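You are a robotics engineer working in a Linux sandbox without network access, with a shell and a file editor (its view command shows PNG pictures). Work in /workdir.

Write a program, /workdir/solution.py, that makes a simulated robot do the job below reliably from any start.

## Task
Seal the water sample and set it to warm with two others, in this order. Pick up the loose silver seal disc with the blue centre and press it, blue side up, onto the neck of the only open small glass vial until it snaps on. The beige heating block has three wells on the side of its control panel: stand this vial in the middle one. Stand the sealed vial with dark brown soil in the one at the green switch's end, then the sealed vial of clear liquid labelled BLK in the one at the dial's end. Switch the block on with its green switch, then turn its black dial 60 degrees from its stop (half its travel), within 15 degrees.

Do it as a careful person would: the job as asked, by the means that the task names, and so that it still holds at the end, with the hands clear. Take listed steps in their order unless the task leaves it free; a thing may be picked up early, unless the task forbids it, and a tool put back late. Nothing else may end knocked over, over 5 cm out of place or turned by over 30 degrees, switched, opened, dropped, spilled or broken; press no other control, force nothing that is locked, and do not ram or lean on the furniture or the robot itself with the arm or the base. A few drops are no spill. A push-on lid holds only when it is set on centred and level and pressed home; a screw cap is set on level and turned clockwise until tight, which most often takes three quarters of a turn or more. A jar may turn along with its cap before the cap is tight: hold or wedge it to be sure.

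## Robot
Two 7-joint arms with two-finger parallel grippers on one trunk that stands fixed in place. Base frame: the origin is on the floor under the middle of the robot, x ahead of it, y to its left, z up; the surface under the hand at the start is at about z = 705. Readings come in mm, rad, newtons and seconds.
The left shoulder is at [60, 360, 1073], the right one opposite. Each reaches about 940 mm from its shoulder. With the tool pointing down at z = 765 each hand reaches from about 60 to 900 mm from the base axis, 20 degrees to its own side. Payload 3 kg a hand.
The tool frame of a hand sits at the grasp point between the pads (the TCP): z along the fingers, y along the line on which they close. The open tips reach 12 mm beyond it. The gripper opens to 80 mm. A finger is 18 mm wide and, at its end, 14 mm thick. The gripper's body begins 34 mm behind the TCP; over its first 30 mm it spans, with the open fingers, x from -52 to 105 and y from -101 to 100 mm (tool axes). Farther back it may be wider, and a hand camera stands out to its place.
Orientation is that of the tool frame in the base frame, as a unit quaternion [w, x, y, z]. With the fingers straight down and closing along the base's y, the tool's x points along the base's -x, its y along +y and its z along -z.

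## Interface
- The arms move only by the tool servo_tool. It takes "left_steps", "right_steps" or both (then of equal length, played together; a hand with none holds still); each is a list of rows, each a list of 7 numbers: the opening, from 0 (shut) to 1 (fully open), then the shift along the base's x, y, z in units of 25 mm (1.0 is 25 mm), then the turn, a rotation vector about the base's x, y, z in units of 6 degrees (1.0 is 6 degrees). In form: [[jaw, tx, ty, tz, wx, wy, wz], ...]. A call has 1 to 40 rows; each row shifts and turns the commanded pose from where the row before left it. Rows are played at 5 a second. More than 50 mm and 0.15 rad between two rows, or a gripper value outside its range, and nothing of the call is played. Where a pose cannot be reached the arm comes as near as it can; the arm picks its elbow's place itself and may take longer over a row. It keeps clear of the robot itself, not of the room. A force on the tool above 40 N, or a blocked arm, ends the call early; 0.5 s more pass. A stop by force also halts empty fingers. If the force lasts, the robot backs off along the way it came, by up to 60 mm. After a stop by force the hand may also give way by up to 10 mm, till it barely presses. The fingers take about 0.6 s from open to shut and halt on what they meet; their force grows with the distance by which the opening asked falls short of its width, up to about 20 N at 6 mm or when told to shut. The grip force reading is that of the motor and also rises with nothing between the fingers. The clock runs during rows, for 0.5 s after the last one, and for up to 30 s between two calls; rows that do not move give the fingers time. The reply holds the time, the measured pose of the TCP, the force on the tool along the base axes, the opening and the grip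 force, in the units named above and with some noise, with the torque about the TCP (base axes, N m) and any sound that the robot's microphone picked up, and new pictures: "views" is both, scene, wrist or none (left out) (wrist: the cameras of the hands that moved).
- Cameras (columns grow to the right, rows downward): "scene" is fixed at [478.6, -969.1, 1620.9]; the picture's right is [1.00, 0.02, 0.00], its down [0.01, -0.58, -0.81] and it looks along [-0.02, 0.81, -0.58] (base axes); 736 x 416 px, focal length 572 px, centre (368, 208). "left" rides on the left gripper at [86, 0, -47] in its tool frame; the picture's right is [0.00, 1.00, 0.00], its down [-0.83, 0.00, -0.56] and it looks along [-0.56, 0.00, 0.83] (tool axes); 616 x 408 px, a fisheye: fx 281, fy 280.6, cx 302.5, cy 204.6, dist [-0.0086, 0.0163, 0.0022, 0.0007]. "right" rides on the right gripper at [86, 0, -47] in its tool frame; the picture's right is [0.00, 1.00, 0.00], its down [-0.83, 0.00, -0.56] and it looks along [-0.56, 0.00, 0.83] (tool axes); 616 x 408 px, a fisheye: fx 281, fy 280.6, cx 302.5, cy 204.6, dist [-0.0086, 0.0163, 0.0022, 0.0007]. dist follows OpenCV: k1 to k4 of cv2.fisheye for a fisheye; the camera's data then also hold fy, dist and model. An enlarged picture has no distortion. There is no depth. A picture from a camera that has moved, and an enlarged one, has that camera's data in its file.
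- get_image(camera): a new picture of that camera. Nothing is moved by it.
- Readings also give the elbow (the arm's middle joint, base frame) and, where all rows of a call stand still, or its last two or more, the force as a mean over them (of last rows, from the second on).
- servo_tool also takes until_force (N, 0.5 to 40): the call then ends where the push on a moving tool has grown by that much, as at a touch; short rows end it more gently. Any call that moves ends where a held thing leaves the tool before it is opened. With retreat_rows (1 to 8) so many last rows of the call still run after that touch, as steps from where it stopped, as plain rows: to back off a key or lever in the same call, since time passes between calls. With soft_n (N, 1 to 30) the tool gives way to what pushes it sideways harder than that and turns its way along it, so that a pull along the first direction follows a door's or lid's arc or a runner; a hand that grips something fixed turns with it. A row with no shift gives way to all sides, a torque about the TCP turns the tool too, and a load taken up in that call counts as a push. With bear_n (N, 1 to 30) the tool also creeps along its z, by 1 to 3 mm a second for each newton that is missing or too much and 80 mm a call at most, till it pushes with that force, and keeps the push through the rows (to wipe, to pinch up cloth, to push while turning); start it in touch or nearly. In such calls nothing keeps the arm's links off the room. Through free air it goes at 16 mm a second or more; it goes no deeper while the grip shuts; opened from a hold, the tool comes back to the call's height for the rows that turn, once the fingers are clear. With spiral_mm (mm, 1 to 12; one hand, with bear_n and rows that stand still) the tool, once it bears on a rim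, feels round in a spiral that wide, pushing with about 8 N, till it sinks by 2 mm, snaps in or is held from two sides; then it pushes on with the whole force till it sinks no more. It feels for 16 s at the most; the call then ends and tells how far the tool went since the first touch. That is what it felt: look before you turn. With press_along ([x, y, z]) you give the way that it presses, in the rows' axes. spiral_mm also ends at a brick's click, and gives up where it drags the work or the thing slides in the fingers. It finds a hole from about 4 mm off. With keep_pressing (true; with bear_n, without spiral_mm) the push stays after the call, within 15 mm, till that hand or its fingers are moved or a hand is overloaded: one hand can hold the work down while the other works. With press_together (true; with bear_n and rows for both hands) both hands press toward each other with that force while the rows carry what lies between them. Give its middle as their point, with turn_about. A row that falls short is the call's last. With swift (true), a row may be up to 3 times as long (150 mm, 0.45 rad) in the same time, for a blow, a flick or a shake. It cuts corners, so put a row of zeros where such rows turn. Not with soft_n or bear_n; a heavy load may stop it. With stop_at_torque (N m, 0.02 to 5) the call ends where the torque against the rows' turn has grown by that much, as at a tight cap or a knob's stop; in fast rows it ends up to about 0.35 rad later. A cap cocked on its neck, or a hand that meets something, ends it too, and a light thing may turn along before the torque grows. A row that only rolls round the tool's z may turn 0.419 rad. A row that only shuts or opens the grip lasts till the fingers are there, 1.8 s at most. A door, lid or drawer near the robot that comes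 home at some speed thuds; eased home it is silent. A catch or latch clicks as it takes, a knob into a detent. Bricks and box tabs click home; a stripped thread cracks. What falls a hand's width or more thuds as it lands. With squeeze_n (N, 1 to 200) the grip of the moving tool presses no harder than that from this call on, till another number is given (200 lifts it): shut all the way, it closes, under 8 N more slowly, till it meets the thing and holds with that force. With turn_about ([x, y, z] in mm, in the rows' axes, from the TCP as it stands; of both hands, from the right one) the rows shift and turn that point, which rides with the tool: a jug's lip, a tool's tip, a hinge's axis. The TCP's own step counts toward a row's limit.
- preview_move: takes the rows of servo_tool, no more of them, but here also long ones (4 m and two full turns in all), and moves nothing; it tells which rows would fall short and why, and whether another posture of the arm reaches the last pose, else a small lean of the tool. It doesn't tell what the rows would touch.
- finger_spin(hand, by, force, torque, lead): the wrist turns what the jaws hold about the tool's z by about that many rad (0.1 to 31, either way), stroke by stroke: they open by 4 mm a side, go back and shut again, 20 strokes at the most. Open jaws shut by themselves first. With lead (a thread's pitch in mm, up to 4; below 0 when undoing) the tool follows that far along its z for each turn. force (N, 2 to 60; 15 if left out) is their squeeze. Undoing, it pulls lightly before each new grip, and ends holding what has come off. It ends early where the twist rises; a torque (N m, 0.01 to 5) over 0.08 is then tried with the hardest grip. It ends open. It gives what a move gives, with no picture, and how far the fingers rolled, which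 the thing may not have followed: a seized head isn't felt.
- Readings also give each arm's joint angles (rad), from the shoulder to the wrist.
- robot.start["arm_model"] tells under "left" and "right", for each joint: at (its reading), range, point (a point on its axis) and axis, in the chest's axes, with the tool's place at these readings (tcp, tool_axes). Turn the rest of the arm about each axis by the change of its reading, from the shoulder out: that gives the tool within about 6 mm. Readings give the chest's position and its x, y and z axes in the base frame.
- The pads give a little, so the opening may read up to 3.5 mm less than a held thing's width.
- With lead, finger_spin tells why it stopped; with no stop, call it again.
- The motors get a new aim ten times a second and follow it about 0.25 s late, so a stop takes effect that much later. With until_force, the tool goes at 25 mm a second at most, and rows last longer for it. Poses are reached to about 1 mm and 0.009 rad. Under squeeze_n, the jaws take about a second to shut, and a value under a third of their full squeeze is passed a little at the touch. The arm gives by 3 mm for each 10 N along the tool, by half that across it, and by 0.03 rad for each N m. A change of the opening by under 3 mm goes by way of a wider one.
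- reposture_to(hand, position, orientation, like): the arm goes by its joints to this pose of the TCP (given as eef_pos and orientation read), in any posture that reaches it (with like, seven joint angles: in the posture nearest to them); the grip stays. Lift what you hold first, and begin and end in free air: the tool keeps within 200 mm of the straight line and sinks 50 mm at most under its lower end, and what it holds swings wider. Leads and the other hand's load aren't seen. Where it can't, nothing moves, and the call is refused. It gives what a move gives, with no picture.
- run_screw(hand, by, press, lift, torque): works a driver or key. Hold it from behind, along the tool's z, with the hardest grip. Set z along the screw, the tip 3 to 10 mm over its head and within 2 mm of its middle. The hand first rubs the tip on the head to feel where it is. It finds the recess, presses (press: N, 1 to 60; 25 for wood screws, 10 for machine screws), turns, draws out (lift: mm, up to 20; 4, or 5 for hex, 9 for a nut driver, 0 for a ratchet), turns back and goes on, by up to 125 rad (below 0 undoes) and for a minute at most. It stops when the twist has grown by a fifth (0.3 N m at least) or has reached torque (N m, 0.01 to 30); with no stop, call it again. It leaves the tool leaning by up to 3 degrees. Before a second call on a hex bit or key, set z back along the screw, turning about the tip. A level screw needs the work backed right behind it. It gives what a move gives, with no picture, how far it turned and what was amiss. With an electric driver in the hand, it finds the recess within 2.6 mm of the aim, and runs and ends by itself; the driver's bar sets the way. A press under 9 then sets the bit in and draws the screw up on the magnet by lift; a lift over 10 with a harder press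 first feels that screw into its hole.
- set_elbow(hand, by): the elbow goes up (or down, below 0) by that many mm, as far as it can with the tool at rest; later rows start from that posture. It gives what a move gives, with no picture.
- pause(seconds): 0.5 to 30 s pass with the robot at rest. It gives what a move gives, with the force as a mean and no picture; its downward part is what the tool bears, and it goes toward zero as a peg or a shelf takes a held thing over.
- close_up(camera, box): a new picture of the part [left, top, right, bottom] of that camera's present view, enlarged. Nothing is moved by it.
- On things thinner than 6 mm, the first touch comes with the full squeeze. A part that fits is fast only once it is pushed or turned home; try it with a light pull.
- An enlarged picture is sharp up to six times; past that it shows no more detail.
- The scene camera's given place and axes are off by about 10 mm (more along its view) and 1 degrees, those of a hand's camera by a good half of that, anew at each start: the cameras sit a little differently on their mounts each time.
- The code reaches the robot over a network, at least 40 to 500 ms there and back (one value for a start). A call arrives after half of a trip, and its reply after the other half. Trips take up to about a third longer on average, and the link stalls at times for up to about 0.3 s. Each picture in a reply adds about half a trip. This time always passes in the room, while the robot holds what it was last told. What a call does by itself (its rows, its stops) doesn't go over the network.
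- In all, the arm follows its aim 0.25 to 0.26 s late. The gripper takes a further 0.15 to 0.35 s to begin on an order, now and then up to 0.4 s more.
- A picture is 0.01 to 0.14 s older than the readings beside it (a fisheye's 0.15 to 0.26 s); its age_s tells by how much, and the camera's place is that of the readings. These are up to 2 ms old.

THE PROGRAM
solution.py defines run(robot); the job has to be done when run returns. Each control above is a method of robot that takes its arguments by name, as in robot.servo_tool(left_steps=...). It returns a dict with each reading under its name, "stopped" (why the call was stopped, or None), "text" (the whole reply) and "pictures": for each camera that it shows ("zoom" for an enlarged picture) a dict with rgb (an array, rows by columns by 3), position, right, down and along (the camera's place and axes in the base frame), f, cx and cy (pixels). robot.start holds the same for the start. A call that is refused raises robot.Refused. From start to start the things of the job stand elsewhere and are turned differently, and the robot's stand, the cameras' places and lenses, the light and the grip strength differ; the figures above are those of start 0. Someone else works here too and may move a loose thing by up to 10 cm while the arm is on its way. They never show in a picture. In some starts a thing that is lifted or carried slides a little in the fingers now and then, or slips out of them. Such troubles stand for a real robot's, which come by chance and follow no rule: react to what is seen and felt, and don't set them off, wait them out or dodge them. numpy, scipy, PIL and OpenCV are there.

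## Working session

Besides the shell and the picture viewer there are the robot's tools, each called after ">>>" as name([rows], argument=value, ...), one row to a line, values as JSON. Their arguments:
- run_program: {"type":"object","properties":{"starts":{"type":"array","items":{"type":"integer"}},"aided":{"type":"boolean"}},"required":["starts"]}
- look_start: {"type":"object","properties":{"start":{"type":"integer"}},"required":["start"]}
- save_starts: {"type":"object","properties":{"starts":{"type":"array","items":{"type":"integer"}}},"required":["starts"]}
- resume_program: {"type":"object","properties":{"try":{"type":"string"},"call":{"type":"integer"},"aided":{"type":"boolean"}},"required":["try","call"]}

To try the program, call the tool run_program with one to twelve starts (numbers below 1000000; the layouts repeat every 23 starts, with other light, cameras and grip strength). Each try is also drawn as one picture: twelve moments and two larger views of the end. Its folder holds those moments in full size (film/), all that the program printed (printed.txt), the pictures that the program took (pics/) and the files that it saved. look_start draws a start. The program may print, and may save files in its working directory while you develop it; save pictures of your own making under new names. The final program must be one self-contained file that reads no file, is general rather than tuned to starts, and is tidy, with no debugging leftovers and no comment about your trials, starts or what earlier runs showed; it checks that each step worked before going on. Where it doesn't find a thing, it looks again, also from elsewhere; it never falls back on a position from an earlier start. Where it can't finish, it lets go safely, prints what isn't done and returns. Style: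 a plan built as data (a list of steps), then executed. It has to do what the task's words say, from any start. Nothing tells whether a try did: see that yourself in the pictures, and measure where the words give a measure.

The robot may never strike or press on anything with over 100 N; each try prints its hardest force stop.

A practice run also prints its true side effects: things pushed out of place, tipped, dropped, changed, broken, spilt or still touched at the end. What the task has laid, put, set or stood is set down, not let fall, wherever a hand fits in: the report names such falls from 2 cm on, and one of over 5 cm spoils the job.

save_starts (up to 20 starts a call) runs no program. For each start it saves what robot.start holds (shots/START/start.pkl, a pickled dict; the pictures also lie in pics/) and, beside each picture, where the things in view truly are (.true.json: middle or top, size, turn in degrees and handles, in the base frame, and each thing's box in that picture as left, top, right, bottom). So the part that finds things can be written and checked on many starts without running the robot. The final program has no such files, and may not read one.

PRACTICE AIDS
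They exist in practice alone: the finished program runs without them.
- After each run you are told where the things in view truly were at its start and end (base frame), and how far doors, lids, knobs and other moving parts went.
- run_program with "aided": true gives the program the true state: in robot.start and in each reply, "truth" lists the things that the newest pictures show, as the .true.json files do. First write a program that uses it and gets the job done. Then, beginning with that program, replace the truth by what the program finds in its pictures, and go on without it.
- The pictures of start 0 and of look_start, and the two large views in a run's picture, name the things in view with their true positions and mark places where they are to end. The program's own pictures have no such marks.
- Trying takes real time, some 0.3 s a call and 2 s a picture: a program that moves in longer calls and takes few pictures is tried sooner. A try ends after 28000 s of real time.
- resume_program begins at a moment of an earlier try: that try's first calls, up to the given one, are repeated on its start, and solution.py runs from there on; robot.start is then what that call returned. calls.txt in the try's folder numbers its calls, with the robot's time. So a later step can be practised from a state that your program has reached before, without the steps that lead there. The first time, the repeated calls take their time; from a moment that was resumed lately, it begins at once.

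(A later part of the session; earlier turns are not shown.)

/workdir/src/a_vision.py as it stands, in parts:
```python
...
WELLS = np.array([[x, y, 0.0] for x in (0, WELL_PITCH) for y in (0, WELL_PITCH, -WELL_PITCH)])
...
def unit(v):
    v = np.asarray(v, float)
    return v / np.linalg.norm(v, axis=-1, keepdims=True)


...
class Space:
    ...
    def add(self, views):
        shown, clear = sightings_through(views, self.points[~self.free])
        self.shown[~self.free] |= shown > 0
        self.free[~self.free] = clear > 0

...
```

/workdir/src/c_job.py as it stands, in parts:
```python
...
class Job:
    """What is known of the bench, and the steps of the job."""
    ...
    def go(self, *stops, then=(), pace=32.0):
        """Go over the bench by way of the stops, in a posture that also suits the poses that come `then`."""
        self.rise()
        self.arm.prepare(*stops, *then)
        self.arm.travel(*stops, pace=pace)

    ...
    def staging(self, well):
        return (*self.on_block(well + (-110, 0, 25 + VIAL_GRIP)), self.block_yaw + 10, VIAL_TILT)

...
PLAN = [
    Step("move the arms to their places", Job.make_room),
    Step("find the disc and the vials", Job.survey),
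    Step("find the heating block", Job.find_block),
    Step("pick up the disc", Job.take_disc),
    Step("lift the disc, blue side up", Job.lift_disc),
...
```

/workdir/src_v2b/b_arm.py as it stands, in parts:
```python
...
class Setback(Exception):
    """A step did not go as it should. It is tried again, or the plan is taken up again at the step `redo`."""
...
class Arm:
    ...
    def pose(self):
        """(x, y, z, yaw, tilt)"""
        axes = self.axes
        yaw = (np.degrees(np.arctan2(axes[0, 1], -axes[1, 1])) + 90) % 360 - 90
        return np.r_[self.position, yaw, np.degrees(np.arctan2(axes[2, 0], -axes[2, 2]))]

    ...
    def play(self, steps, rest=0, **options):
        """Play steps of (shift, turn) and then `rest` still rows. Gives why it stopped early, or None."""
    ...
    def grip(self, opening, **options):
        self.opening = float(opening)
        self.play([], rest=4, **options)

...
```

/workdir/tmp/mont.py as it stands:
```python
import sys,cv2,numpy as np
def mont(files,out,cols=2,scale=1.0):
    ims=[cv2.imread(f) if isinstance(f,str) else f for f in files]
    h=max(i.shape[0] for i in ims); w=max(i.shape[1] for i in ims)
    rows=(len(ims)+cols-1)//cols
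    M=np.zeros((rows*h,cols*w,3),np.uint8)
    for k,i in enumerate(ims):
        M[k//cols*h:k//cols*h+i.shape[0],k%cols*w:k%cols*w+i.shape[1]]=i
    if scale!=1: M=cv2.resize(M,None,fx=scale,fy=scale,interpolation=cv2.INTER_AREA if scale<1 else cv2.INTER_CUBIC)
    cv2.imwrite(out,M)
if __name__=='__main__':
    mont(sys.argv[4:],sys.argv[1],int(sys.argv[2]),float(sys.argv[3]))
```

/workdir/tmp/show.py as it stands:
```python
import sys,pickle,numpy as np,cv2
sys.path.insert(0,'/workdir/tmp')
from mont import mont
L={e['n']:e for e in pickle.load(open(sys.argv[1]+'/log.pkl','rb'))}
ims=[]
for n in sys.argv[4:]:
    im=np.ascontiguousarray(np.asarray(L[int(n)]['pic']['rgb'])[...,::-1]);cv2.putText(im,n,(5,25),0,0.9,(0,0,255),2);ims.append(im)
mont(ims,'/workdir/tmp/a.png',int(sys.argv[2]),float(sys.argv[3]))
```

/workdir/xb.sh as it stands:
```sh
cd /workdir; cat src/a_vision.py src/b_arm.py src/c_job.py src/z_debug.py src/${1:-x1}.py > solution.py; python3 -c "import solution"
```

>>> resume_program(try="029_start52", call=86, aided=true)

```text
start 52: the program ran to its end; ended at 507 s after 172 calls; force stops 0; side effects: none; picture: runs/036_start52/film.png
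truly, at the start (base frame, mm): uncrimped water vial middle [480.0, -120.0, 742.0], turned -90.0 degrees; middle front block well top [881.0, 60.0, 791.0], turned -90.0 degrees; uncrimped soil vial middle [480.0, 50.0, 742.0], turned -90.0 degrees; left front block well top [881.0, 102.0, 791.0], turned -90.0 degrees; blank headspace vial middle [420.0, 209.0, 743.0], turned -142.0 degrees; right front block well top [881.0, 18.0, 791.0], turned -90.0 degrees; heating block switch middle [794.0, 132.0, 747.0], turned to -7.0 degrees (shut -7.0, open 7.0); block temperature dial middle [792.0, 0.0, 752.0], turned to 0.0 degrees (shut 0.0, open 120.0); headspace vial middle [668.0, -112.0, 747.0], turned -107.0 degrees; crimper lever middle [911.0, -228.0, 1029.0], turned to -0.0 degrees (shut 0.0, open 60.0); headspace vial middle [668.0, -76.0, 747.0], turned -94.0 degrees; yellow tube cap middle [634.0, 224.0, 803.0], turned -84.0 degrees; crimped oil vial middle [632.0, -40.0, 747.0], turned -104.0 degrees; solvent beaker middle [630.0, -280.0, 741.0], turned -90.0 degrees; crimper jaw middle [860.0, -200.0, 838.0], slid to -0.0 (shut 0.0, open 27.0); crimp cap middle [480.0, 50.0, 782.0], turned -90.0 degrees
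truly, at the end (base frame, mm): uncrimped water vial middle [480.0, -120.0, 742.0], turned -90.0 degrees; middle front block well top [881.0, 60.0, 791.0], turned -90.0 degrees; uncrimped soil vial middle [480.0, 50.0, 742.0], turned -90.0 degrees; left front block well top [881.0, 102.0, 791.0], turned -90.0 degrees; blank headspace vial middle [420.0, 209.0, 743.0], turned -142.0 degrees; right front block well top [881.0, 18.0, 791.0], turned -90.0 degrees; heating block switch middle [794.0, 132.0, 747.0], turned to -7.0 degrees (shut -7.0, open 7.0); block temperature dial middle [792.0, 0.0, 752.0], turned to 0.0 degrees (shut 0.0, open 120.0); crimp cap middle [480.0, -120.0, 782.0], turned -69.0 degrees; crimp cap middle [480.0, 50.0, 782.0], turned -90.0 degrees; crimped oil vial middle [632.0, -40.0, 747.0], turned -104.0 degrees; headspace vial middle [668.0, -112.0, 747.0], turned -107.0 degrees; headspace vial middle [668.0, -76.0, 747.0], turned -94.0 degrees; headspace rack middle [650.0, -40.0, 722.0], turned -90.0 degrees; headspace vial middle [668.0, -4.0, 747.0], turned -68.0 degrees; solvent beaker middle [630.0, -280.0, 741.0], turned -90.0 degrees
truly, parts that move: heating block switch turns from -7 (shut) to 7 (open) degrees: -7 at the start, -7 to -7 on the way, -7 at the end; block temperature dial turns from 0 (shut) to 120 (open) degrees: 0 at the start, 0 to 0 on the way, 0 at the end; crimper lever turns from 0 (shut) to 60 (open) degrees: -0 at the start, -0 to -0 on the way, -0 at the end; crimper jaw slides from 0 (shut) to 27 (open) mm: -0 at the start, -0 to -0 on the way, -0 at the end
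lift the disc, blue side up: it has been laid on a free place, for a better hold
lift the disc, blue side up: the other hand did not lay it down: a move was stopped (stopped in row 19 (right hand): the held thing left the tool; the commanded pose is now the measured one)
lift the disc, blue side up: it lay blue side down and has been turned over
set the disc on the open vial: a small move was stopped (stopped in row 2 (left hand): the held thing left the tool; the commanded pose is now the measured one)
```

```bash
cd /workdir; grep -v "get_image\|close_up\|settle\|prepare\|swivel" runs/036_start52/trace.txt | cut -c1-150 | sed -n 14,140p
```

```text
21 travel<find_block t200 [769.1  60.7 915.4] F [ 0.4 -0.2  0. ] w 38.4 el 82 
22 travel<go<views_from t203 [474.    2.9 955.7] F [-0.1 -0.6 -0.5] w 38.4 el 99 
24 travel<go<views_from t206 [ 560.9 -166.   956.7] F [ 0.4  0.6 -0.8] w 38.4 el 55 
26 travel<go<views_from t208 [603.7 -31.4 955.9] F [-0.8  0.1  0.3] w 38.4 el 70 
    = recognise (706.2, {'disc': [595.0, -37.0, 706.0], 'soil': [479.0, 50.0, 783.0], 'water': [480.0, -119.0, 706.0]}, [(79.1, 0.93, 0.21), (79.2, 0.
    = best_approach (0, 40.0)
28 travel<go<take_disc t212 [595.6 -38.  865.7] F [ 1.3 -0.1 -0.3] w 38.4 el 58 
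    = dot_pose ([594.74, -36.92, 708.18], [-0.2, 0.7])
30 travel<take_disc t213 [593.9 -37.  806.4] F [ 0.2  0.2 -0.7] w 38.4 el 54 
31 shift<feel<come_down t217 [593.  -36.5 731.5] F [-0.6 -0.9 -0.5] w 38.4 el 47 
    = half_hidden False
    = dot_pose ([595.13, -36.92, 708.66], [-0.1, 0.3])
36 shift<feel<take_disc t222 [593.  -37.2 720.1] F [-0.4 -0.1  0.6] w 38.1 el 47 row 8: TOUCH
    = dot_pose ([595.0, -36.8, 708.51], [0.1, 0.6])
38 grip<shut_on<take_disc t225 [593.1 -37.3 720.2] F [-0.5  0.4  0.3] w 20.2 el 47 
39 travel<rise<lift_disc t228 [592.7 -37.6 861.1] F [ 0.2  0.4 -0.7] w 20.5 el 61 
40 travel<go<move_to_free_place t232 [410.5 -34.9 893.3] F [-0.1  1.  -0.8] w 20.5 el 81 
    = best_approach (130, np.float64(40.13298544763891))
45 travel<go<let_go t241 [409.8 -34.5 893.7] F [0.1 1.2 0.6] w 20.3 el 110 
46 shift<feel<let_go t250 [410.9 -34.9 732.8] F [ 0.2 -0.8 -0.3] w 20.3 el 74 
47 shift<feel<let_go t252 [410.6 -35.  723. ] F [0.2 0.4 1.6] w 20.3 el 71 row 5: TOUCH
48 grip<let_go<move_to_free_place t253 [410.7 -35.  723. ] F [ 1.1  0.4 -0.4] w 43.9 el 71 
!!! lift the disc, blue side up: it has been laid on a free place, for a better hold
49 travel<rise<go t256 [410.5 -34.5 861.4] F [ 0.2 -0.2  0.2] w 43.9 el 104 
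54 travel<go<views_from t267 [288.9   4.9 955.6] F [-0.4 -0.7  0.8] w 43.9 el 310 
56 travel<go<views_from t270 [ 375.1 -164.8  955.9] F [ 0.4  0.5 -0.5] w 43.9 el 233 
58 travel<go<views_from t272 [418.6 -30.8 957.4] F [0.8 0.5 0.4] w 43.9 el 293 
    = recognise (706.2, {'disc': [408.0, -32.0, 706.0], 'soil': [479.0, 50.0, 782.0], 'water': [480.0, -115.0, 706.0]}, [(75.9, 0.0, 0.13), (0.3, 0.0,
    = best_approach (10, 0)
60 travel<go<take_disc t275 [407.7 -31.9 865.5] F [-0.9  0.5  0.6] w 38.7 el 310 
    = dot_pose ([408.64, -32.82, 708.41], [0.6, -0.2])
62 travel<take_disc t277 [408.7 -32.6 805.9] F [0.4 0.6 0.2] w 38.7 el 290 
63 shift<feel<come_down t281 [409.3 -32.9 731.1] F [-0.5 -0.2 -0.3] w 38.7 el 265 
    = dot_pose None
    = half_hidden True
69 shift<feel<take_disc t287 [407.9 -34.1 717.2] F [-0.8 -0.9  0.8] w 38.7 el 260 row 7: TOUCH
70 grip<shut_on<take_disc t290 [408.  -34.  717.4] F [-0.9 -0.3  0.3] w 20.7 el 259 
71 travel<rise<lift_disc t293 [408.1 -33.5 860.8] F [ 0.4  0.6 -0.2] w 20.7 el 305 
72 reposture<turn_disc_over<lift_disc t298 [ 450.3   -0.2 1000.4] F [ 0.1 -0.4 -1.1] w 20.3 el 268 
73 R:travel<turn_disc_over<lift_disc t306 [448.5 -51.9 969.7] F [ 0.8 -0.3  0.4] w 38.2 el -329 
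75 R:shift<feel<turn_disc_over t309 [449.2 -15.6 992. ] F [-0.3  0.3  0.2] w 38.2 el -318 
76 R:grip<turn_disc_over<lift_disc t312 [448.9 -15.7 991.4] F [-1.2 -0.3  0.6] w 21.6 el -315 
77 grip<turn_disc_over<lift_disc t314 [ 450.3   -0.1 1000.3] F [ 0.3  0.1 -0.9] w 38.5 el 272 
78 shift<turn_disc_over<lift_disc t316 [ 449.4   60.2 1035.3] F [0.1 0.6 0.5] w 38.5 el 247 
79 reposture<turn_disc_over<lift_disc t318 [ 429.7  270.5 1080.2] F [ 0.2  0.  -0.2] w 38.5 el 148 
80 R:travel<turn_disc_over<lift_disc t324 [ 430.5 -231.   966.8] F [-0.4  0.8  0.3] w 21.6 el -338 
    = best_approach (130, 0)
81 R:travel<turn_disc_over<lift_disc t326 [ 430.7 -228.8  865.9] F [-0.1  0.   0. ] w 21.2 el -333 
82 R:shift<feel<turn_disc_over t330 [ 430.4 -229.3  783. ] F [ 0.5 -0.2 -0.8] w 10.5 el -329 row 19 (right hand): the held thing left the tool heard: 
83 R:grip<turn_disc_over<lift_disc t332 [ 430.3 -229.3  782.9] F [-0.2  0.2  0.3] w 37.6 el -325 
84 R:travel<turn_disc_over<lift_disc t337 [ 379.7 -499.3 1079.6] F [-0.2 -0.2  0.3] w 37.6 el -376 
!!! lift the disc, blue side up: the other hand did not lay it down: a move was stopped (stopped in row 19 (right hand): the held thing left the tool;
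85 travel<go<views_from t344 [ 308.9 -151.3  955.3] F [ 0.4 -0.4 -0.5] w 38.5 el 155 
87 travel<go<views_from t347 [ 395.1 -318.9  957.2] F [-0.4 -0.4  0.7] w 38.5 el 53 
89 travel<go<views_from t349 [ 438.9 -185.   956.6] F [-0.1  0.2  0. ] w 38.5 el 97 
    = recognise (706.2, {'disc': [430.0, -243.0, 707.0], 'water': [476.0, -118.0, 706.0]}, [(0.4, 0.0, -0.08)])
    = best_approach (130, 0)
91 travel<go<take_disc t355 [ 430.2 -243.1  864.7] F [0.2 0.  0.5] w 38.5 el 53 
    = dot_pose ([430.87, -242.43, 708.21], [-0.1, 0.7])
93 travel<take_disc t357 [ 430.4 -242.6  806.8] F [-0.2  0.4 -0.3] w 38.5 el 45 
94 shift<feel<come_down t360 [ 430.8 -242.1  730.4] F [-0.1  1.  -0.1] w 38.5 el 38 
    = dot_pose None
    = half_hidden True
97 shift<feel<take_disc t364 [ 430.8 -243.3  717.3] F [-0.8  0.5  0.1] w 38.5 el 37 row 8: TOUCH
98 grip<shut_on<take_disc t367 [ 431.2 -243.   717.4] F [ 0.3  0.1 -0.1] w 20.6 el 38 
99 travel<rise<lift_disc t370 [ 431.5 -242.4  861.1] F [ 0.2 -0.1  1.4] w 20.6 el 51 
100 reposture<turn_disc_over<lift_disc t372 [450.1   0.4 999.4] F [ 0.1  0.3 -0.1] w 20.8 el 273 
101 R:travel<turn_disc_over<lift_disc t380 [450.1 -52.2 970. ] F [ 0.4 -0.5 -0.3] w 37.6 el -326 
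103 R:shift<feel<turn_disc_over t383 [448.6 -14.  990.4] F [-0.2 -0.2 -0.1] w 37.6 el -311 
104 R:grip<turn_disc_over<lift_disc t387 [449.5 -14.  990.4] F [ 1.3  0.8 -0.5] w 20.4 el -316 
105 grip<turn_disc_over<lift_disc t388 [449.7  -0.  999.8] F [-0.2  0.4  0.2] w 37.6 el 268 
106 shift<turn_disc_over<lift_disc t391 [ 449.3   60.9 1035.1] F [ 0.   0.1 -0.8] w 37.6 el 246 
107 reposture<turn_disc_over<lift_disc t393 [ 430.2  269.9 1080.1] F [-0.4  1.2 -1. ] w 37.6 el 150 
108 R:travel<turn_disc_over<lift_disc t399 [ 424.5 -229.6  966.1] F [ 0.4 -0.4 -0.5] w 20.4 el -336 
    = best_approach (130, 0)
109 R:travel<turn_disc_over<lift_disc t400 [ 424.5 -230.5  866. ] F [ 0.2  0.2 -0.4] w 20.4 el -330 
110 R:shift<feel<turn_disc_over t407 [ 424.5 -230.5  731.8] F [-0.5 -0.7  0.2] w 20.4 el -306 
111 R:shift<feel<turn_disc_over t410 [ 424.8 -230.6  717.3] F [-0.4  0.1  0.7] w 20.4 el -301 row 13 (right hand): TOUCH
112 R:grip<turn_disc_over<lift_disc t412 [ 424.8 -230.6  717.4] F [ 0.6  0.7 -0.1] w 38.4 el -301 
113 R:travel<turn_disc_over<lift_disc t417 [ 379.7 -499.6 1080.7] F [ 0.1 -0.4 -0.2] w 38.4 el -373 
!!! lift the disc, blue side up: it lay blue side down and has been turned over
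114 travel<go<views_from t424 [ 303.8 -150.2  956.5] F [-0.5  1.7 -0.2] w 37.6 el 158 
116 travel<go<views_from t427 [ 390.2 -319.2  955.5] F [ 0.  -0.2 -0.3] w 37.6 el 55 
118 travel<go<views_from t429 [ 433.4 -185.8  956.8] F [-0.3  0.1 -0.3] w 37.6 el 94 
    = recognise (706.2, {'disc': [423.0, -230.0, 706.0], 'water': [477.0, -118.0, 706.0]}, [(-0.5, 0.0, -0.07), (14.3, 1.0, 9)])
    = best_approach (130, 0)
120 travel<go<take_disc t435 [ 423.5 -229.2  866.5] F [-0.2  0.1  0.1] w 37.6 el 56 
    = dot_pose ([424.84, -229.18, 706.26], [0.3, -0.6])
122 travel<take_disc t437 [ 424.1 -228.9  805.7] F [0.5 0.1 0.1] w 37.6 el 47 
123 shift<feel<come_down t441 [ 425.  -228.7  731. ] F [-0.4 -0.2 -0.6] w 37.6 el 36 
    = half_hidden False
    = dot_pose ([424.51, -229.48, 706.85], [0.6, -0.6])
127 shift<feel<take_disc t444 [ 424.6 -229.7  717.3] F [ 0.6 -0.1  0.1] w 37.6 el 38 row 7: TOUCH
    = dot_pose ([424.63, -229.73, 706.97], [0.5, -0.5])
129 grip<shut_on<take_disc t448 [ 424.5 -229.8  717.4] F [ 0.5 -0.6 -0.2] w 20.2 el 38 
130 travel<rise<lift_disc t451 [ 423.9 -230.4  861.8] F [0.  0.6 0. ] w 20.2 el 55 
131 travel<go<locate_rim t453 [525.6 -89.6 839.7] F [-0.6 -0.2 -0.4] w 20.2 el 63 
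    = refine_rim [479.78, -118.94, 780.93]
133 travel<locate_rim<set_disc_on t455 [ 479.3 -118.7  818.3] F [ 0.3 -0.2  0.4] w 20.2 el 59 
    = refine_rim [479.74, -119.06, 781.04]
    = refine_rim [479.79, -118.99, 780.97]
    = dot_pose ([480.09, -118.69, 807.31], [0.9, -1.1])
    = gauge ([-0.49, 0.63, 10.99], [-0.8, -0.2, -57.3])
!!! set the disc on the open vial: a small move was stopped (stopped in row 2 (left hand): the held thing left the tool; the commanded pose is now the
137 lost_hold t459 [ 479.7 -119.6  799.2] F [-0.1  0.9 -0.3] w 0.0 el 57 
138 travel<rise<go t461 [ 480.2 -118.9  861.5] F [ 1.   0.6 -0.3] w 0.0 el 72 
139 travel<go<views_from t466 [358.8 -79.6 956.5] F [-0.3 -1.   0.6] w 0.0 el 177 
141 travel<go<views_from t469 [ 444.2 -249.5  956.2] F [0.6 0.1 0. ] w 0.0 el 73 
143 travel<go<views_from t471 [ 487.8 -114.9  955.7] F [ 0.2 -0.4  0.7] w 0.0 el 110 
    = recognise (706.2, {'disc': [479.0, -120.0, 783.0], 'soil': [479.0, 50.0, 782.0]}, [(75.6, 0.0, 0.16), (76.9, 0.0, -0.08)])
    = best_approach (110, 0)
145 travel<go<take_disc t476 [ 479.8 -120.1  866.5] F [-0.4  0.7 -0.1] w 38.0 el 75 
    = dot_pose ([480.3, -120.24, 782.62], [0.7, -1.3])
147 travel<take_disc t478 [ 480.  -120.4  826.9] F [-0.1 -0.3 -0.8] w 38.0 el 65 
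148 shift<feel<come_down t480 [ 480.1 -120.1  804.8] F [0.5 0.3 0.7] w 38.0 el 64 
    = half_hidden False
    = dot_pose ([480.42, -120.5, 783.01], [0.5, -1.1])
    = dot_pose ([480.34, -120.52, 783.57], [0.5, -1.1])
153 grip<shut_on<take_disc t484 [ 480.7 -120.3  794.5] F [-0.2 -0.8  0. ] w 20.4 el 59 
154 travel<rise<lift_disc t486 [ 481.7 -120.3  861.1] F [-0.6  0.2  0.3] w 20.2 el 78 
155 travel<go<locate_rim t488 [ 534.1 -109.3  839.3] F [ 0.1 -0.5 -0.1] w 20.2 el 69 
    = refine_rim [479.92, -119.16, 781.41]
157 travel<locate_rim<set_disc_on t490 [ 480.2 -119.1  818.9] F [-0.3 -0.2  0.1] w 20.2 el 68 
    = refine_rim [479.55, -119.01, 781.36]
    = refine_rim [479.8, -119.56, 780.85]
    = dot_pose ([479.94, -117.38, 808.02], [0.4, -0.3])
    = gauge ([1.7, 0.34, 10.88], [0.8, 0.1, -57.3])
```

View /workdir/runs/036_start52/film.png

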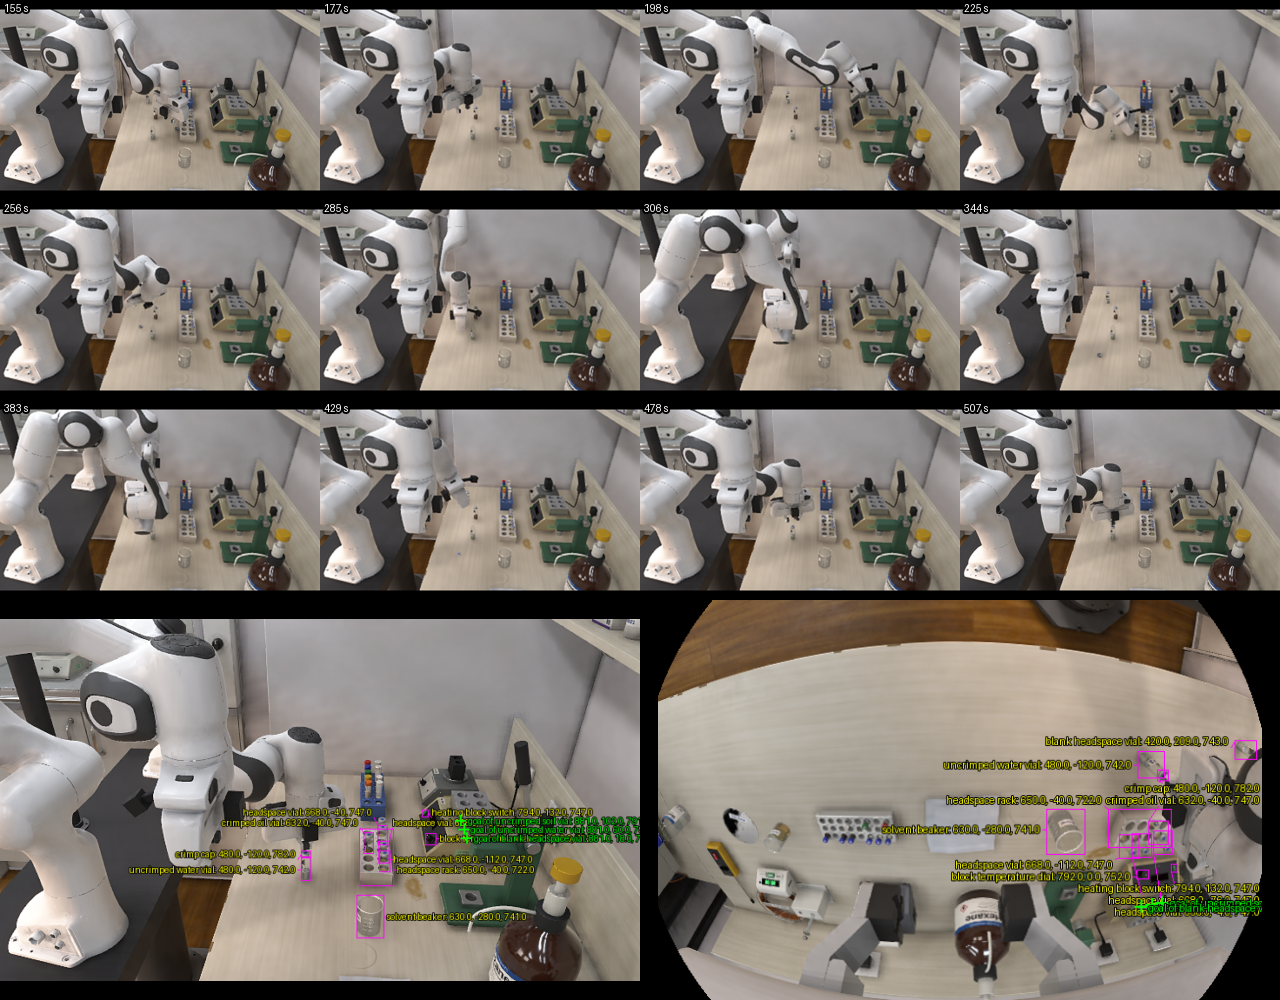

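```bash
cd /workdir; cat > src/x4.py <<'E'

_done = set(); _stand = Job.stand_vial
def _drop(job, well, swing):
    name = job.held['name']
    if name in _done: return _stand(job, well, swing)
    _done.add(name)
    arm = job.arm; rng = np.random.default_rng(int(arm.reply['clock'] * 100))
    goal = np.array(job.staging(WELLS[0])); pose = arm.pose
    lying = rng.uniform() < 0.6
    if lying:
        mid = pose.copy(); mid[:2] += rng.uniform(-30, 30, 2); mid[3] = rng.uniform(0, 170); mid[4] = 0; mid[2] -= 50
        job.go(mid); v = np.zeros(3)
    else:
        mid = pose + rng.uniform(0.0, 0.9) * (goal - pose); mid[2] = pose[2]
        job.go(mid); v = unit((goal - pose)[:3] * (1, 1, 0)) * rng.uniform(0, 25)
    arm.opening = 34; arm.play([(v, np.zeros(3))] * 3); arm.grip(0)
    raise Setback(f'TEST drop {name} lying={lying} at {arm.position}')
def run(robot, _run=run):
    PLAN[:] = [s._replace(action=_drop) if s.action is _stand else s for s in PLAN if s.action not in (Job.switch_on, Job.set_dial)]
    _run(robot)
E
sh xb.sh x4
```

```text
(no output)
```

>>> run_program(starts=[3,4,7], aided=true)

```text
start 3: the program ran to its end; ended at 644 s after 307 calls; force stops 0; side effects: none; picture: runs/037_start3/film.png
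truly, at the start (base frame, mm): uncrimped water vial middle [380.0, -20.0, 742.0], turned -90.0 degrees; middle front block well top [781.0, 160.0, 791.0], turned -90.0 degrees; uncrimped soil vial middle [380.0, 150.0, 742.0], turned -90.0 degrees; left front block well top [781.0, 202.0, 791.0], turned -90.0 degrees; blank headspace vial middle [425.0, 277.0, 743.0], turned -160.0 degrees; right front block well top [781.0, 118.0, 791.0], turned -90.0 degrees; heating block switch middle [694.0, 232.0, 747.0], turned to -7.0 degrees (shut -7.0, open 7.0); block temperature dial middle [692.0, 100.0, 752.0], turned to 0.0 degrees (shut 0.0, open 120.0); crimper lever middle [811.0, -128.0, 1029.0], turned to -0.0 degrees (shut 0.0, open 60.0); yellow tube cap middle [534.0, 324.0, 803.0], turned -84.0 degrees; dispenser plunger middle [820.0, -330.0, 1007.0], slid to -0.0 (shut 0.0, open 28.0); orange-capped sample tube middle [534.0, 292.0, 759.0], turned -100.0 degrees; yellow-capped sample tube middle [534.0, 324.0, 757.0], turned -84.0 degrees; green-capped sample tube middle [534.0, 356.0, 759.0], turned -71.0 degrees; empty tube middle [566.0, 292.0, 759.0], turned -96.0 degrees; empty tube middle [566.0, 324.0, 759.0], turned -76.0 degrees
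truly, at the end (base frame, mm): uncrimped water vial middle [401.0, -127.0, 716.0], turned -40.0 degrees; middle front block well top [781.0, 160.0, 791.0], turned -90.0 degrees; uncrimped soil vial middle [380.0, 150.0, 742.0], turned -90.0 degrees; left front block well top [781.0, 202.0, 791.0], turned -90.0 degrees; blank headspace vial middle [425.0, 277.0, 743.0], turned -160.0 degrees; right front block well top [781.0, 118.0, 791.0], turned -90.0 degrees; heating block switch middle [694.0, 232.0, 747.0], turned to -7.0 degrees (shut -7.0, open 7.0); block temperature dial middle [692.0, 100.0, 752.0], turned to 0.0 degrees (shut 0.0, open 120.0); crimp cap middle [380.0, 150.0, 782.0], turned -90.0 degrees; crimped oil vial middle [532.0, 60.0, 747.0], turned -104.0 degrees; headspace vial middle [568.0, 132.0, 747.0], turned -105.0 degrees; headspace vial middle [568.0, 96.0, 747.0], turned -68.0 degrees; yellow tube cap middle [534.0, 324.0, 803.0], turned -84.0 degrees; headspace vial middle [568.0, 24.0, 747.0], turned -94.0 degrees; orange-capped sample tube middle [534.0, 292.0, 759.0], turned -100.0 degrees; headspace rack middle [550.0, 60.0, 722.0], turned -90.0 degrees
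truly, parts that move: heating block switch turns from -7 (shut) to 7 (open) degrees: -7 at the start, -7 to -7 on the way, -7 at the end; block temperature dial turns from 0 (shut) to 120 (open) degrees: 0 at the start, 0 to 0 on the way, 0 at the end; crimper lever turns from 0 (shut) to 60 (open) degrees: -0 at the start, -0 to -0 on the way, -0 at the end; dispenser plunger slides from 0 (shut) to 28 (open) mm: -0 at the start, -0 to -0 on the way, -0 at the end; crimper jaw slides from 0 (shut) to 27 (open) mm: -0 at the start, -0 to -0 on the way, -0 at the end
find the disc and the vials: not found: disc
stand the water vial in the middle well: TEST drop water lying=True at [351.7 -25.5 843. ]
lift the water vial: it has been stood on a free place, for a better hold
pick up the water vial: the water vial is not to be seen
pick up the water vial: the water vial is not to be seen
pick up the water vial: the water vial is not to be seen
pick up the water vial: the water vial is not to be seen
pick up the water vial: the water vial is not to be seen
pick up the water vial: the water vial is not to be seen
pick up the water vial: the water vial is not to be seen
Not done: pick up the water vial; lift the water vial; stand the water vial in the middle well; check the middle well; pick up the soil vial; lift the soil vial; stand the soil vial in the well at the switch's end; check the well at the switch's end; pick up the BLK vial; lift the BLK vial; stand the BLK vial in the well at the dial's end; check the well at the dial's end; take the hand clear

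start 4: the program ran to its end; ended at 564 s after 320 calls; force stops 0; side effects: none; picture: runs/037_start4/film.png
truly, at the start (base frame, mm): uncrimped water vial middle [480.0, -120.0, 742.0], turned -90.0 degrees; middle front block well top [881.0, 60.0, 791.0], turned -90.0 degrees; uncrimped soil vial middle [480.0, 50.0, 742.0], turned -90.0 degrees; left front block well top [881.0, 102.0, 791.0], turned -90.0 degrees; blank headspace vial middle [430.0, 168.0, 743.0], turned 90.0 degrees; right front block well top [881.0, 18.0, 791.0], turned -90.0 degrees; heating block switch middle [794.0, 132.0, 747.0], turned to -7.0 degrees (shut -7.0, open 7.0); block temperature dial middle [792.0, 0.0, 752.0], turned to 0.0 degrees (shut 0.0, open 120.0); yellow tube cap middle [634.0, 224.0, 803.0], turned -84.0 degrees; solvent beaker middle [630.0, -280.0, 741.0], turned -90.0 degrees; headspace vial middle [668.0, -112.0, 747.0], turned -107.0 degrees; crimp cap middle [420.0, -220.0, 706.0], turned -90.0 degrees; crimped oil vial middle [632.0, -40.0, 747.0], turned -104.0 degrees; headspace vial middle [668.0, -76.0, 747.0], turned -94.0 degrees; crimp cap middle [480.0, 50.0, 782.0], turned -90.0 degrees; green-capped sample tube middle [634.0, 256.0, 759.0], turned -71.0 degrees
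truly, at the end (base frame, mm): uncrimped water vial middle [880.0, 62.0, 828.0], turned 58.0 degrees; middle front block well top [881.0, 60.0, 791.0], turned -90.0 degrees; uncrimped soil vial middle [881.0, 102.0, 828.0], turned -145.0 degrees; left front block well top [881.0, 102.0, 791.0], turned -90.0 degrees; blank headspace vial middle [881.0, 19.0, 829.0], turned 24.0 degrees; right front block well top [881.0, 18.0, 791.0], turned -90.0 degrees; heating block switch middle [794.0, 132.0, 747.0], turned to -7.0 degrees (shut -7.0, open 7.0); block temperature dial middle [792.0, 0.0, 752.0], turned to 0.0 degrees (shut 0.0, open 120.0); yellow tube cap middle [634.0, 224.0, 803.0], turned -84.0 degrees; orange-capped sample tube middle [634.0, 192.0, 759.0], turned -100.0 degrees; yellow-capped sample tube middle [634.0, 224.0, 757.0], turned -84.0 degrees; empty tube middle [666.0, 192.0, 759.0], turned -96.0 degrees; green-capped sample tube middle [634.0, 256.0, 759.0], turned -71.0 degrees; empty tube middle [666.0, 224.0, 759.0], turned -76.0 degrees; blue-capped sample tube middle [634.0, 288.0, 759.0], turned -108.0 degrees; headspace vial middle [668.0, 32.0, 747.0], turned -105.0 degrees
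truly, parts that move: heating block switch turns from -7 (shut) to 7 (open) degrees: -7 at the start, -7 to -7 on the way, -7 at the end; block temperature dial turns from 0 (shut) to 120 (open) degrees: 0 at the start, 0 to 0 on the way, 0 at the end; crimper jaw slides from 0 (shut) to 27 (open) mm: -0 at the start, -0 to -0 on the way, -0 at the end
stand the water vial in the middle well: TEST drop water lying=True at [ 463.2 -109.3  841.7]
lift the water vial: it has been stood on a free place, for a better hold
stand the soil vial in the well at the switch's end: TEST drop soil lying=True at [506.6  52.8 842. ]
lift the soil vial: it has been stood on a free place, for a better hold
stand the BLK vial in the well at the dial's end: TEST drop blank lying=False at [724.   74.1 891.6]

start 7: the program ran to its end; ended at 378 s after 230 calls; force stops 0; side effects: hs blank was dropped, not set down; hs open b was dropped, not set down; picture: runs/037_start7/film.png
truly, at the start (base frame, mm): uncrimped water vial middle [430.0, -70.0, 742.0], turned -90.0 degrees; middle front block well top [831.0, 110.0, 791.0], turned -90.0 degrees; uncrimped soil vial middle [430.0, 100.0, 742.0], turned -90.0 degrees; left front block well top [831.0, 152.0, 791.0], turned -90.0 degrees; blank headspace vial middle [321.0, 149.0, 743.0], turned 6.0 degrees; right front block well top [831.0, 68.0, 791.0], turned -90.0 degrees; heating block switch middle [744.0, 182.0, 747.0], turned to -7.0 degrees (shut -7.0, open 7.0); block temperature dial middle [742.0, 50.0, 752.0], turned to 0.0 degrees (shut 0.0, open 120.0); crimper lever middle [861.0, -178.0, 1029.0], turned to -0.0 degrees (shut 0.0, open 60.0); yellow tube cap middle [584.0, 274.0,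 803.0], turned -84.0 degrees; green-capped sample tube middle [584.0, 306.0, 759.0], turned -71.0 degrees; empty tube middle [616.0, 338.0, 759.0], turned -100.0 degrees; blue-capped sample tube middle [584.0, 338.0, 759.0], turned -108.0 degrees; empty tube middle [616.0, 274.0, 759.0], turned -76.0 degrees; empty tube middle [616.0, 370.0, 759.0], turned -87.0 degrees; red-capped sample tube middle [584.0, 370.0, 759.0], turned -108.0 degrees
truly, at the end (base frame, mm): uncrimped water vial middle [830.0, 109.0, 828.0], turned -146.0 degrees; middle front block well top [831.0, 110.0, 791.0], turned -90.0 degrees; uncrimped soil vial middle [831.0, 153.0, 828.0], turned -143.0 degrees; left front block well top [831.0, 152.0, 791.0], turned -90.0 degrees; blank headspace vial middle [831.0, 68.0, 829.0], turned -42.0 degrees; right front block well top [831.0, 68.0, 791.0], turned -90.0 degrees; heating block switch middle [744.0, 182.0, 747.0], turned to -7.0 degrees (shut -7.0, open 7.0); block temperature dial middle [742.0, 50.0, 752.0], turned to 0.0 degrees (shut 0.0, open 120.0); yellow tube cap middle [584.0, 274.0, 803.0], turned -84.0 degrees; orange-capped sample tube middle [584.0, 242.0, 759.0], turned -100.0 degrees; headspace vial middle [618.0, 82.0, 747.0], turned -105.0 degrees; empty tube middle [616.0, 242.0, 759.0], turned -96.0 degrees; crimped oil vial middle [582.0, 10.0, 747.0], turned -104.0 degrees; headspace vial middle [618.0, 46.0, 747.0], turned -68.0 degrees; yellow-capped sample tube middle [584.0, 274.0, 757.0], turned -84.0 degrees; empty tube middle [616.0, 274.0, 759.0], turned -76.0 degrees
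truly, parts that move: heating block switch turns from -7 (shut) to 7 (open) degrees: -7 at the start, -7 to -7 on the way, -7 at the end; block temperature dial turns from 0 (shut) to 120 (open) degrees: 0 at the start, 0 to 0 on the way, 0 at the end; crimper lever turns from 0 (shut) to 60 (open) degrees: -0 at the start, -0 to -0 on the way, -0 at the end; crimper jaw slides from 0 (shut) to 27 (open) mm: -0 at the start, -0 to -0 on the way, -0 at the end
stand the water vial in the middle well: TEST drop water lying=False at [478.2 -39.2 890.9]
stand the soil vial in the well at the switch's end: TEST drop soil lying=False at [510.3 101.5 892.3]
stand the BLK vial in the well at the dial's end: TEST drop blank lying=False at [382.5 141.9 891.8]
```

```bash
cd /workdir; grep -v "get_image\|close_up\|settle\|prepare\|swivel" runs/037_start3/trace.txt | cut -c1-230 | grep -v "travel<go<views_from" | sed -n '1,8p;48,110p'
```

```text
1 R:travel<make_room t4 [ 380.7 -499.2 1078.2] F [ 0.1 -0.8 -0.1] w 79.9 el -371 
2 reposture<make_room t8 [ 479.8  129.9 1030.1] F [-0.2 -0.7 -0.7] w 79.9 el 161 
    = calibrate (0.09, array([-1.6,  2.7, -5.3]), array([ 0.6, -0.2,  0.5]))
    = recognise (705.1, {'blank': [425.0, 276.0, 781.0], 'water': [378.0, -22.0, 705.0], 'soil': [381.0, 149.0, 782.0]}, [(79.9, 1.0, 0.18), (80.0, 1.0, 0.12), (80.0, 1.0, 0.17), (76.5, 0.0, 0.1), (80.0, 1.0, 0.16), (80.1, 1.0, 0.
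!!! find the disc and the vials: not found: disc
    = calibrate (0.07, array([-1.1,  2.7, -4.9]), array([ 0.5, -0.2,  0.5]))
    = recognise (703.8, {'blank': [426.0, 277.0, 780.0], 'water': [378.0, -22.0, 704.0], 'soil': [381.0, 150.0, 780.0], 'disc': [321.0, -120.0, 708.0]}, [(80.3, 0.96, 0.07), (80.5, 1.0, 0.19), (76.0, 0.0, 0.1), (80.3, 1.0, 0.12), 
37 travel<go<find_block t74 [736.1 157.  911.9] F [ 0.5  0.6 -0.3] w 79.9 el 201 
94 grip<shut_on<take_vial t150 [381.4 -20.8 765. ] F [-0.3  0.2 -0.3] w 21.4 el 111 
95 travel<rise<lift_vial t153 [381.5 -20.3 891. ] F [ 0.1 -0.3 -0.1] w 21.4 el 189 
    = dot_pose ([382.55, -21.3, 906.45], [-0.7, -1.3])
    = gauge ([9.83, 1.56, -11.9], [36.4, 0.9, -44.2])
97 travel<go<_drop t156 [351.7 -25.4 843. ] F [-0.3  0.  -0.5] w 21.4 el 223 
98 _drop t157 [351.7 -25.5 843. ] F [0.  0.3 0.2] w 34.5 el 223  heard: thud
99 grip<_drop t159 [351.7 -25.5 843. ] F [-0.5 -0.5 -0.5] w 0.0 el 223 
!!! stand the water vial in the middle well: TEST drop water lying=True at [351.7 -25.5 843. ]
100 lost_hold t160 [351.7 -25.5 843. ] F [-0.8  0.3  0.4] w 0.0 el 223 
101 travel<rise<go t161 [351.9 -25.  858. ] F [-0.2 -0.4  0.6] w 0.0 el 234 
    = recognise (703.8, {}, [(80.6, 1.0, 0.12), (31.2, 1.0, 9)])
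    = recognise (703.8, {'blank': [425.0, 277.0, 779.0], 'soil': [380.0, 149.0, 780.0]}, [(80.7, 1.0, 0.18), (80.7, 0.89, 0.12), (80.6, 1.0, 0.16), (76.4, 0.0, 0.1), (80.6, 1.0, 0.18), (80.6, 1.0, 0.16), (75.6, 0.0, -0.07)])
    = fallen_vials [(array([411.8,  -0.7, 715.3]), array([-0.6, -0.8,  0. ]))]
127 travel<go<take_fallen t210 [369.2 -47.  875. ] F [ 0.4  0.1 -0.2] w 44.5 el 92 
128 travel<go<take_fallen t212 [368.  -54.3 864.5] F [-0.7  0.3 -0.5] w 44.5 el 85 
    = dot_pose None
130 travel<go<take_fallen t221 [456.4  52.2 864.4] F [ 0.6  1.4 -0.3] w 44.5 el 75 
    = dot_pose ([422.97, 11.26, 713.83], [43.4, 37.4])
132 travel<go<take_fallen t223 [408.9  -0.9 866. ] F [ 0.2 -0.2  0.7] w 33.5 el 80 
133 shift<feel<come_down t228 [407.5  -0.9 748.8] F [-0.2  0.3  0.7] w 33.5 el 49 
    = dot_pose ([423.3, 12.47, 715.17], [43.3, 37.5])
135 shift<feel<come_down t230 [408.    0.6 721. ] F [-0.4  0.   0. ] w 33.5 el 44 
136 grip<shut_on<take_fallen t232 [408.7   1.  720.4] F [ 0.  -0.2 -0.2] w 21.2 el 48 
137 travel<rise<lift_vial t235 [408.8   0.8 891. ] F [-0.1  0.4 -0.4] w 20.8 el 88 
    = dot_pose ([418.64, 7.79, 889.31], [39.2, 35.7])
    = gauge ([11.87, 1.16, -2.48], [-16.0, -1.8, -32.2])
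139 travel<go<move_to_free_place t238 [ 385.  -145.8  887.7] F [ 0.7 -0.3 -0.6] w 20.8 el 58 
    = best_approach (50, np.float64(70.26431867986317))
145 travel<go<let_go t247 [ 385.1 -146.3  891.4] F [-0.4 -0.1 -0.2] w 20.8 el 66 
146 shift<feel<let_go t255 [ 385.5 -146.2  751.4] F [-0.4 -1.1 -0.7] w 20.8 el 39 row 36: TOUCH heard: pop
147 grip<let_go<move_to_free_place t257 [ 385.4 -146.3  751.4] F [ 0.5 -0.1  0.5] w 43.8 el 39 
!!! lift the water vial: it has been stood on a free place, for a better hold
148 travel<rise<go t259 [ 384.4 -146.6  859.7] F [-0.1  0.6 -0.7] w 43.8 el 60 
    = recognise (703.8, {}, [(27.4, 1.0, -0.1), (27.1, 1.0, -0.19)])
    = recognise (703.8, {'blank': [426.0, 278.0, 778.0], 'soil': [380.0, 150.0, 780.0]}, [(80.2, 1.0, 0.18), (80.4, 0.91, 0.13), (80.4, 1.0, 0.16), (76.3, 0.0, 0.1), (80.3, 1.0, 0.15), (80.5, 1.0, 0.16), (74.2, 0.0, -0.07)])
    = fallen_vials [(array([ 406.9, -122.8,  715.3]), array([-0.6, -0.8, -0. ]))]
173 travel<go<take_fallen t309 [ 364.9 -158.6  875.6] F [ 0.6 -0.2  0.5] w 43.8 el 69 
174 travel<go<take_fallen t311 [ 363.9 -177.7  863.5] F [0.8 0.3 0.9] w 43.8 el 61 
    = dot_pose None
176 travel<go<take_fallen t320 [449.7 -67.8 862.8] F [ 0.   0.5 -0.3] w 43.8 el 141 
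    = dot_pose None
!!! pick up the water vial: the water vial is not to be seen
    = recognise (703.8, {'blank': [425.0, 277.0, 780.0], 'soil': [381.0, 150.0, 780.0]}, [(80.1, 1.0, 0.19), (80.2, 1.0, 0.19), (80.2, 0.91, 0.07), (76.2, 0.0, 0.1), (80.3, 1.0, 0.12), (80.4, 1.0, 0.14), (76.6, 0.0, -0.06)])
    = fallen_vials [(array([ 408.1, -120.9,  715.3]), array([-0.6, -0.8, -0. ]))]
196 travel<go<take_fallen t360 [ 361.4 -153.8  876.2] F [-1.1 -0.3  0.8] w 43.8 el 69 
197 travel<go<take_fallen t362 [ 365.2 -175.6  861.5] F [-0.2  0.7 -0.5] w 43.8 el 61 
    = dot_pose None
199 travel<go<take_fallen t371 [450.8 -65.9 866.3] F [ 0.5 -0.4  0.4] w 43.8 el 129 
    = dot_pose None
!!! pick up the water vial: the water vial is not to be seen
    = recognise (703.8, {'blank': [425.0, 277.0, 779.0], 'soil': [381.0, 149.0, 780.0]}, [(80.5, 0.93, 0.17), (80.6, 1.0, 0.18), (80.3, 0.98, 0.19), (80.4, 0.86, 0.15), (80.6, 1.0, 0.17), (76.5, 0.0, 0.12), (75.4, 0.0, -0.07), (99
    = fallen_vials [(array([ 408.8, -119.8,  715.3]), array([-0.7, -0.8,  0. ])), (array([409.6, 319.5, 715.3]), array([-0.1, -1. ,  0. ]))]
213 travel<go<take_fallen t404 [ 367.7 -155.   873.6] F [-0.2 -0.2  0.3] w 43.8 el 72 
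214 travel<go<take_fallen t406 [ 364.3 -171.4  864.4] F [-0.6 -0.3 -0.7] w 43.8 el 61 
    = dot_pose None
216 travel<go<take_fallen t414 [455.3 -66.7 863.5] F [0.1 0.5 0. ] w 43.8 el 107 
    = dot_pose None
218 travel<go<take_fallen t423 [408.  230.4 862.9] F [ 0.  -0.6  0.2] w 43.8 el 84 
219 travel<go<take_fallen t425 [403.8 250.5 865.2] F [-0.3 -0.3  0. ] w 43.8 el 77 
    = dot_pose None
222 travel<go<take_fallen t435 [414.6 389.8 864.7] F [ 0.6  0.4 -0.3] w 43.8 el 68 
    = dot_pose None
!!! pick up the water vial: the water vial is not to be seen
```

```bash
cd /workdir; grep -v "get_image\|close_up\|settle\|prepare\|swivel" runs/037_start4/trace.txt | cut -c1-150 | grep -A16 "fallen_vials" | grep -v "views_from\|recognise"; grep -n "recognise" runs/037_start3/trace.txt | head -2 | cut -c1-500; python3 tmp/show.py runs/037_start3 3 0.7 $(grep "get_image" runs/037_start3/trace.txt | head -6 | cut -d' ' -f1)
```

```text
    = fallen_vials [(array([502.9, -68.7, 716.1]), array([-0.3, -0.9, -0. ]))]
102 travel<go<take_fallen t182 [ 462.4 -107.3  884.1] F [ 0.  -0.1  1.3] w 43.4 el 46 
103 travel<go<take_fallen t185 [ 478.7 -133.9  864.6] F [-0.2  0.   0.2] w 43.4 el 36 
    = dot_pose None
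105 travel<go<take_fallen t194 [527.1  -2.8 865.2] F [-0.8  0.1  0.6] w 43.4 el 80 
    = dot_pose ([514.42, -37.85, 714.66], [18.9, 54.1])
107 travel<go<take_fallen t196 [508.1 -56.3 864.3] F [0.7 0.1 0.6] w 32.4 el 73 
108 shift<feel<come_down t201 [507.3 -56.4 751.6] F [0.  0.2 0.1] w 32.4 el 54 
    = dot_pose ([514.81, -36.7, 715.62], [18.8, 54.1])
111 shift<feel<come_down t204 [508.5 -55.3 721.1] F [0.5 0.3 0. ] w 32.4 el 50 
112 grip<shut_on<take_fallen t206 [508.4 -55.3 721.1] F [-0.4  1.1  0.1] w 21.3 el 50 
113 travel<rise<lift_vial t209 [508.6 -55.3 891.9] F [0.4 0.3 0.1] w 21.2 el 82 
    = dot_pose ([516.38, -36.98, 886.58], [19.8, 53.8])
    = gauge ([20.48, 1.35, -1.77], [-19.3, 1.0, -53.0])
115 travel<go<move_to_free_place t212 [410.4 -39.7 892.1] F [-0.5 -1.  -0.1] w 21.2 el 73 
    = best_approach (110, np.float64(69.96861553874591))
121 travel<go<let_go t224 [409.5 -39.9 892.1] F [-0.2  0.8  0.3] w 21.2 el 78 
--
    = fallen_vials [(array([553.4,  69.9, 716.1]), array([-0.9, -0.4,  0. ]))]
201 travel<go<take_fallen t370 [487.7  41.9 866.3] F [ 0.5 -0.2 -0.3] w 43.5 el 56 
202 travel<go<take_fallen t371 [489.4  41.3 865.1] F [0.6 0.1 0.7] w 43.5 el 55 
    = dot_pose None
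204 travel<go<take_fallen t380 [617.1  98.2 865. ] F [-0.3 -0.3  0.3] w 43.5 el 99 
    = dot_pose ([585.82, 84.23, 714.53], [52.9, 22.0])
206 travel<go<take_fallen t382 [566.9  76.  864.7] F [ 0.   0.  -0.1] w 32.6 el 87 
207 shift<feel<come_down t387 [567.7  77.1 749.4] F [0.5 0.1 0.5] w 32.6 el 75 
    = dot_pose ([587.38, 84.59, 715.85], [52.8, 22.2])
211 shift<feel<come_down t391 [569.   76.7 720.4] F [-0.1  0.  -0.2] w 32.6 el 74 
212 grip<shut_on<take_fallen t394 [569.   76.6 720.7] F [-0.2 -0.4 -0.5] w 21.1 el 74 
213 travel<rise<lift_vial t397 [568.5  77.2 891.7] F [ 0.9  0.2 -0.2] w 21.1 el 88 
    = dot_pose ([587.5, 83.46, 886.27], [53.3, 20.9])
    = gauge ([20.6, 1.48, -1.79], [-19.5, 1.1, -53.0])
215 travel<go<move_to_free_place t400 [479.8  19.6 891.9] F [ 0.9 -0.4  0.3] w 21.1 el 47 
    = best_approach (50, np.float64(69.81223721597138))
221 travel<go<let_go t410 [480.8  21.  891.9] F [-0.9 -0.1 -0.3] w 21.1 el 81 
19:    = recognise (705.1, {'blank': [425.0, 276.0, 781.0], 'water': [378.0, -22.0, 705.0], 'soil': [381.0, 149.0, 782.0]}, [(79.9, 1.0, 0.18), (80.0, 1.0, 0.12), (80.0, 1.0, 0.17), (76.5, 0.0, 0.1), (80.0, 1.0, 0.16), (80.1, 1.0, 0.17), (-15.9, 1.0, 0.02), (75.7, 0.12, -0.07), (-7.9, 0.0, -0.01), (-8.0, 1.0, 0.01)])
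40:    = recognise (703.8, {'blank': [426.0, 277.0, 780.0], 'water': [378.0, -22.0, 704.0], 'soil': [381.0, 150.0, 780.0], 'disc': [321.0, -120.0, 708.0]}, [(80.3, 0.96, 0.07), (80.5, 1.0, 0.19), (76.0, 0.0, 0.1), (80.3, 1.0, 0.12), (80.3, 1.0, 0.19), (80.3, 1.0, 0.14), (76.2, 0.0, -0.07), (4.2, 0.0, -0.04), (113.1, 1.0, -0.44)])
```

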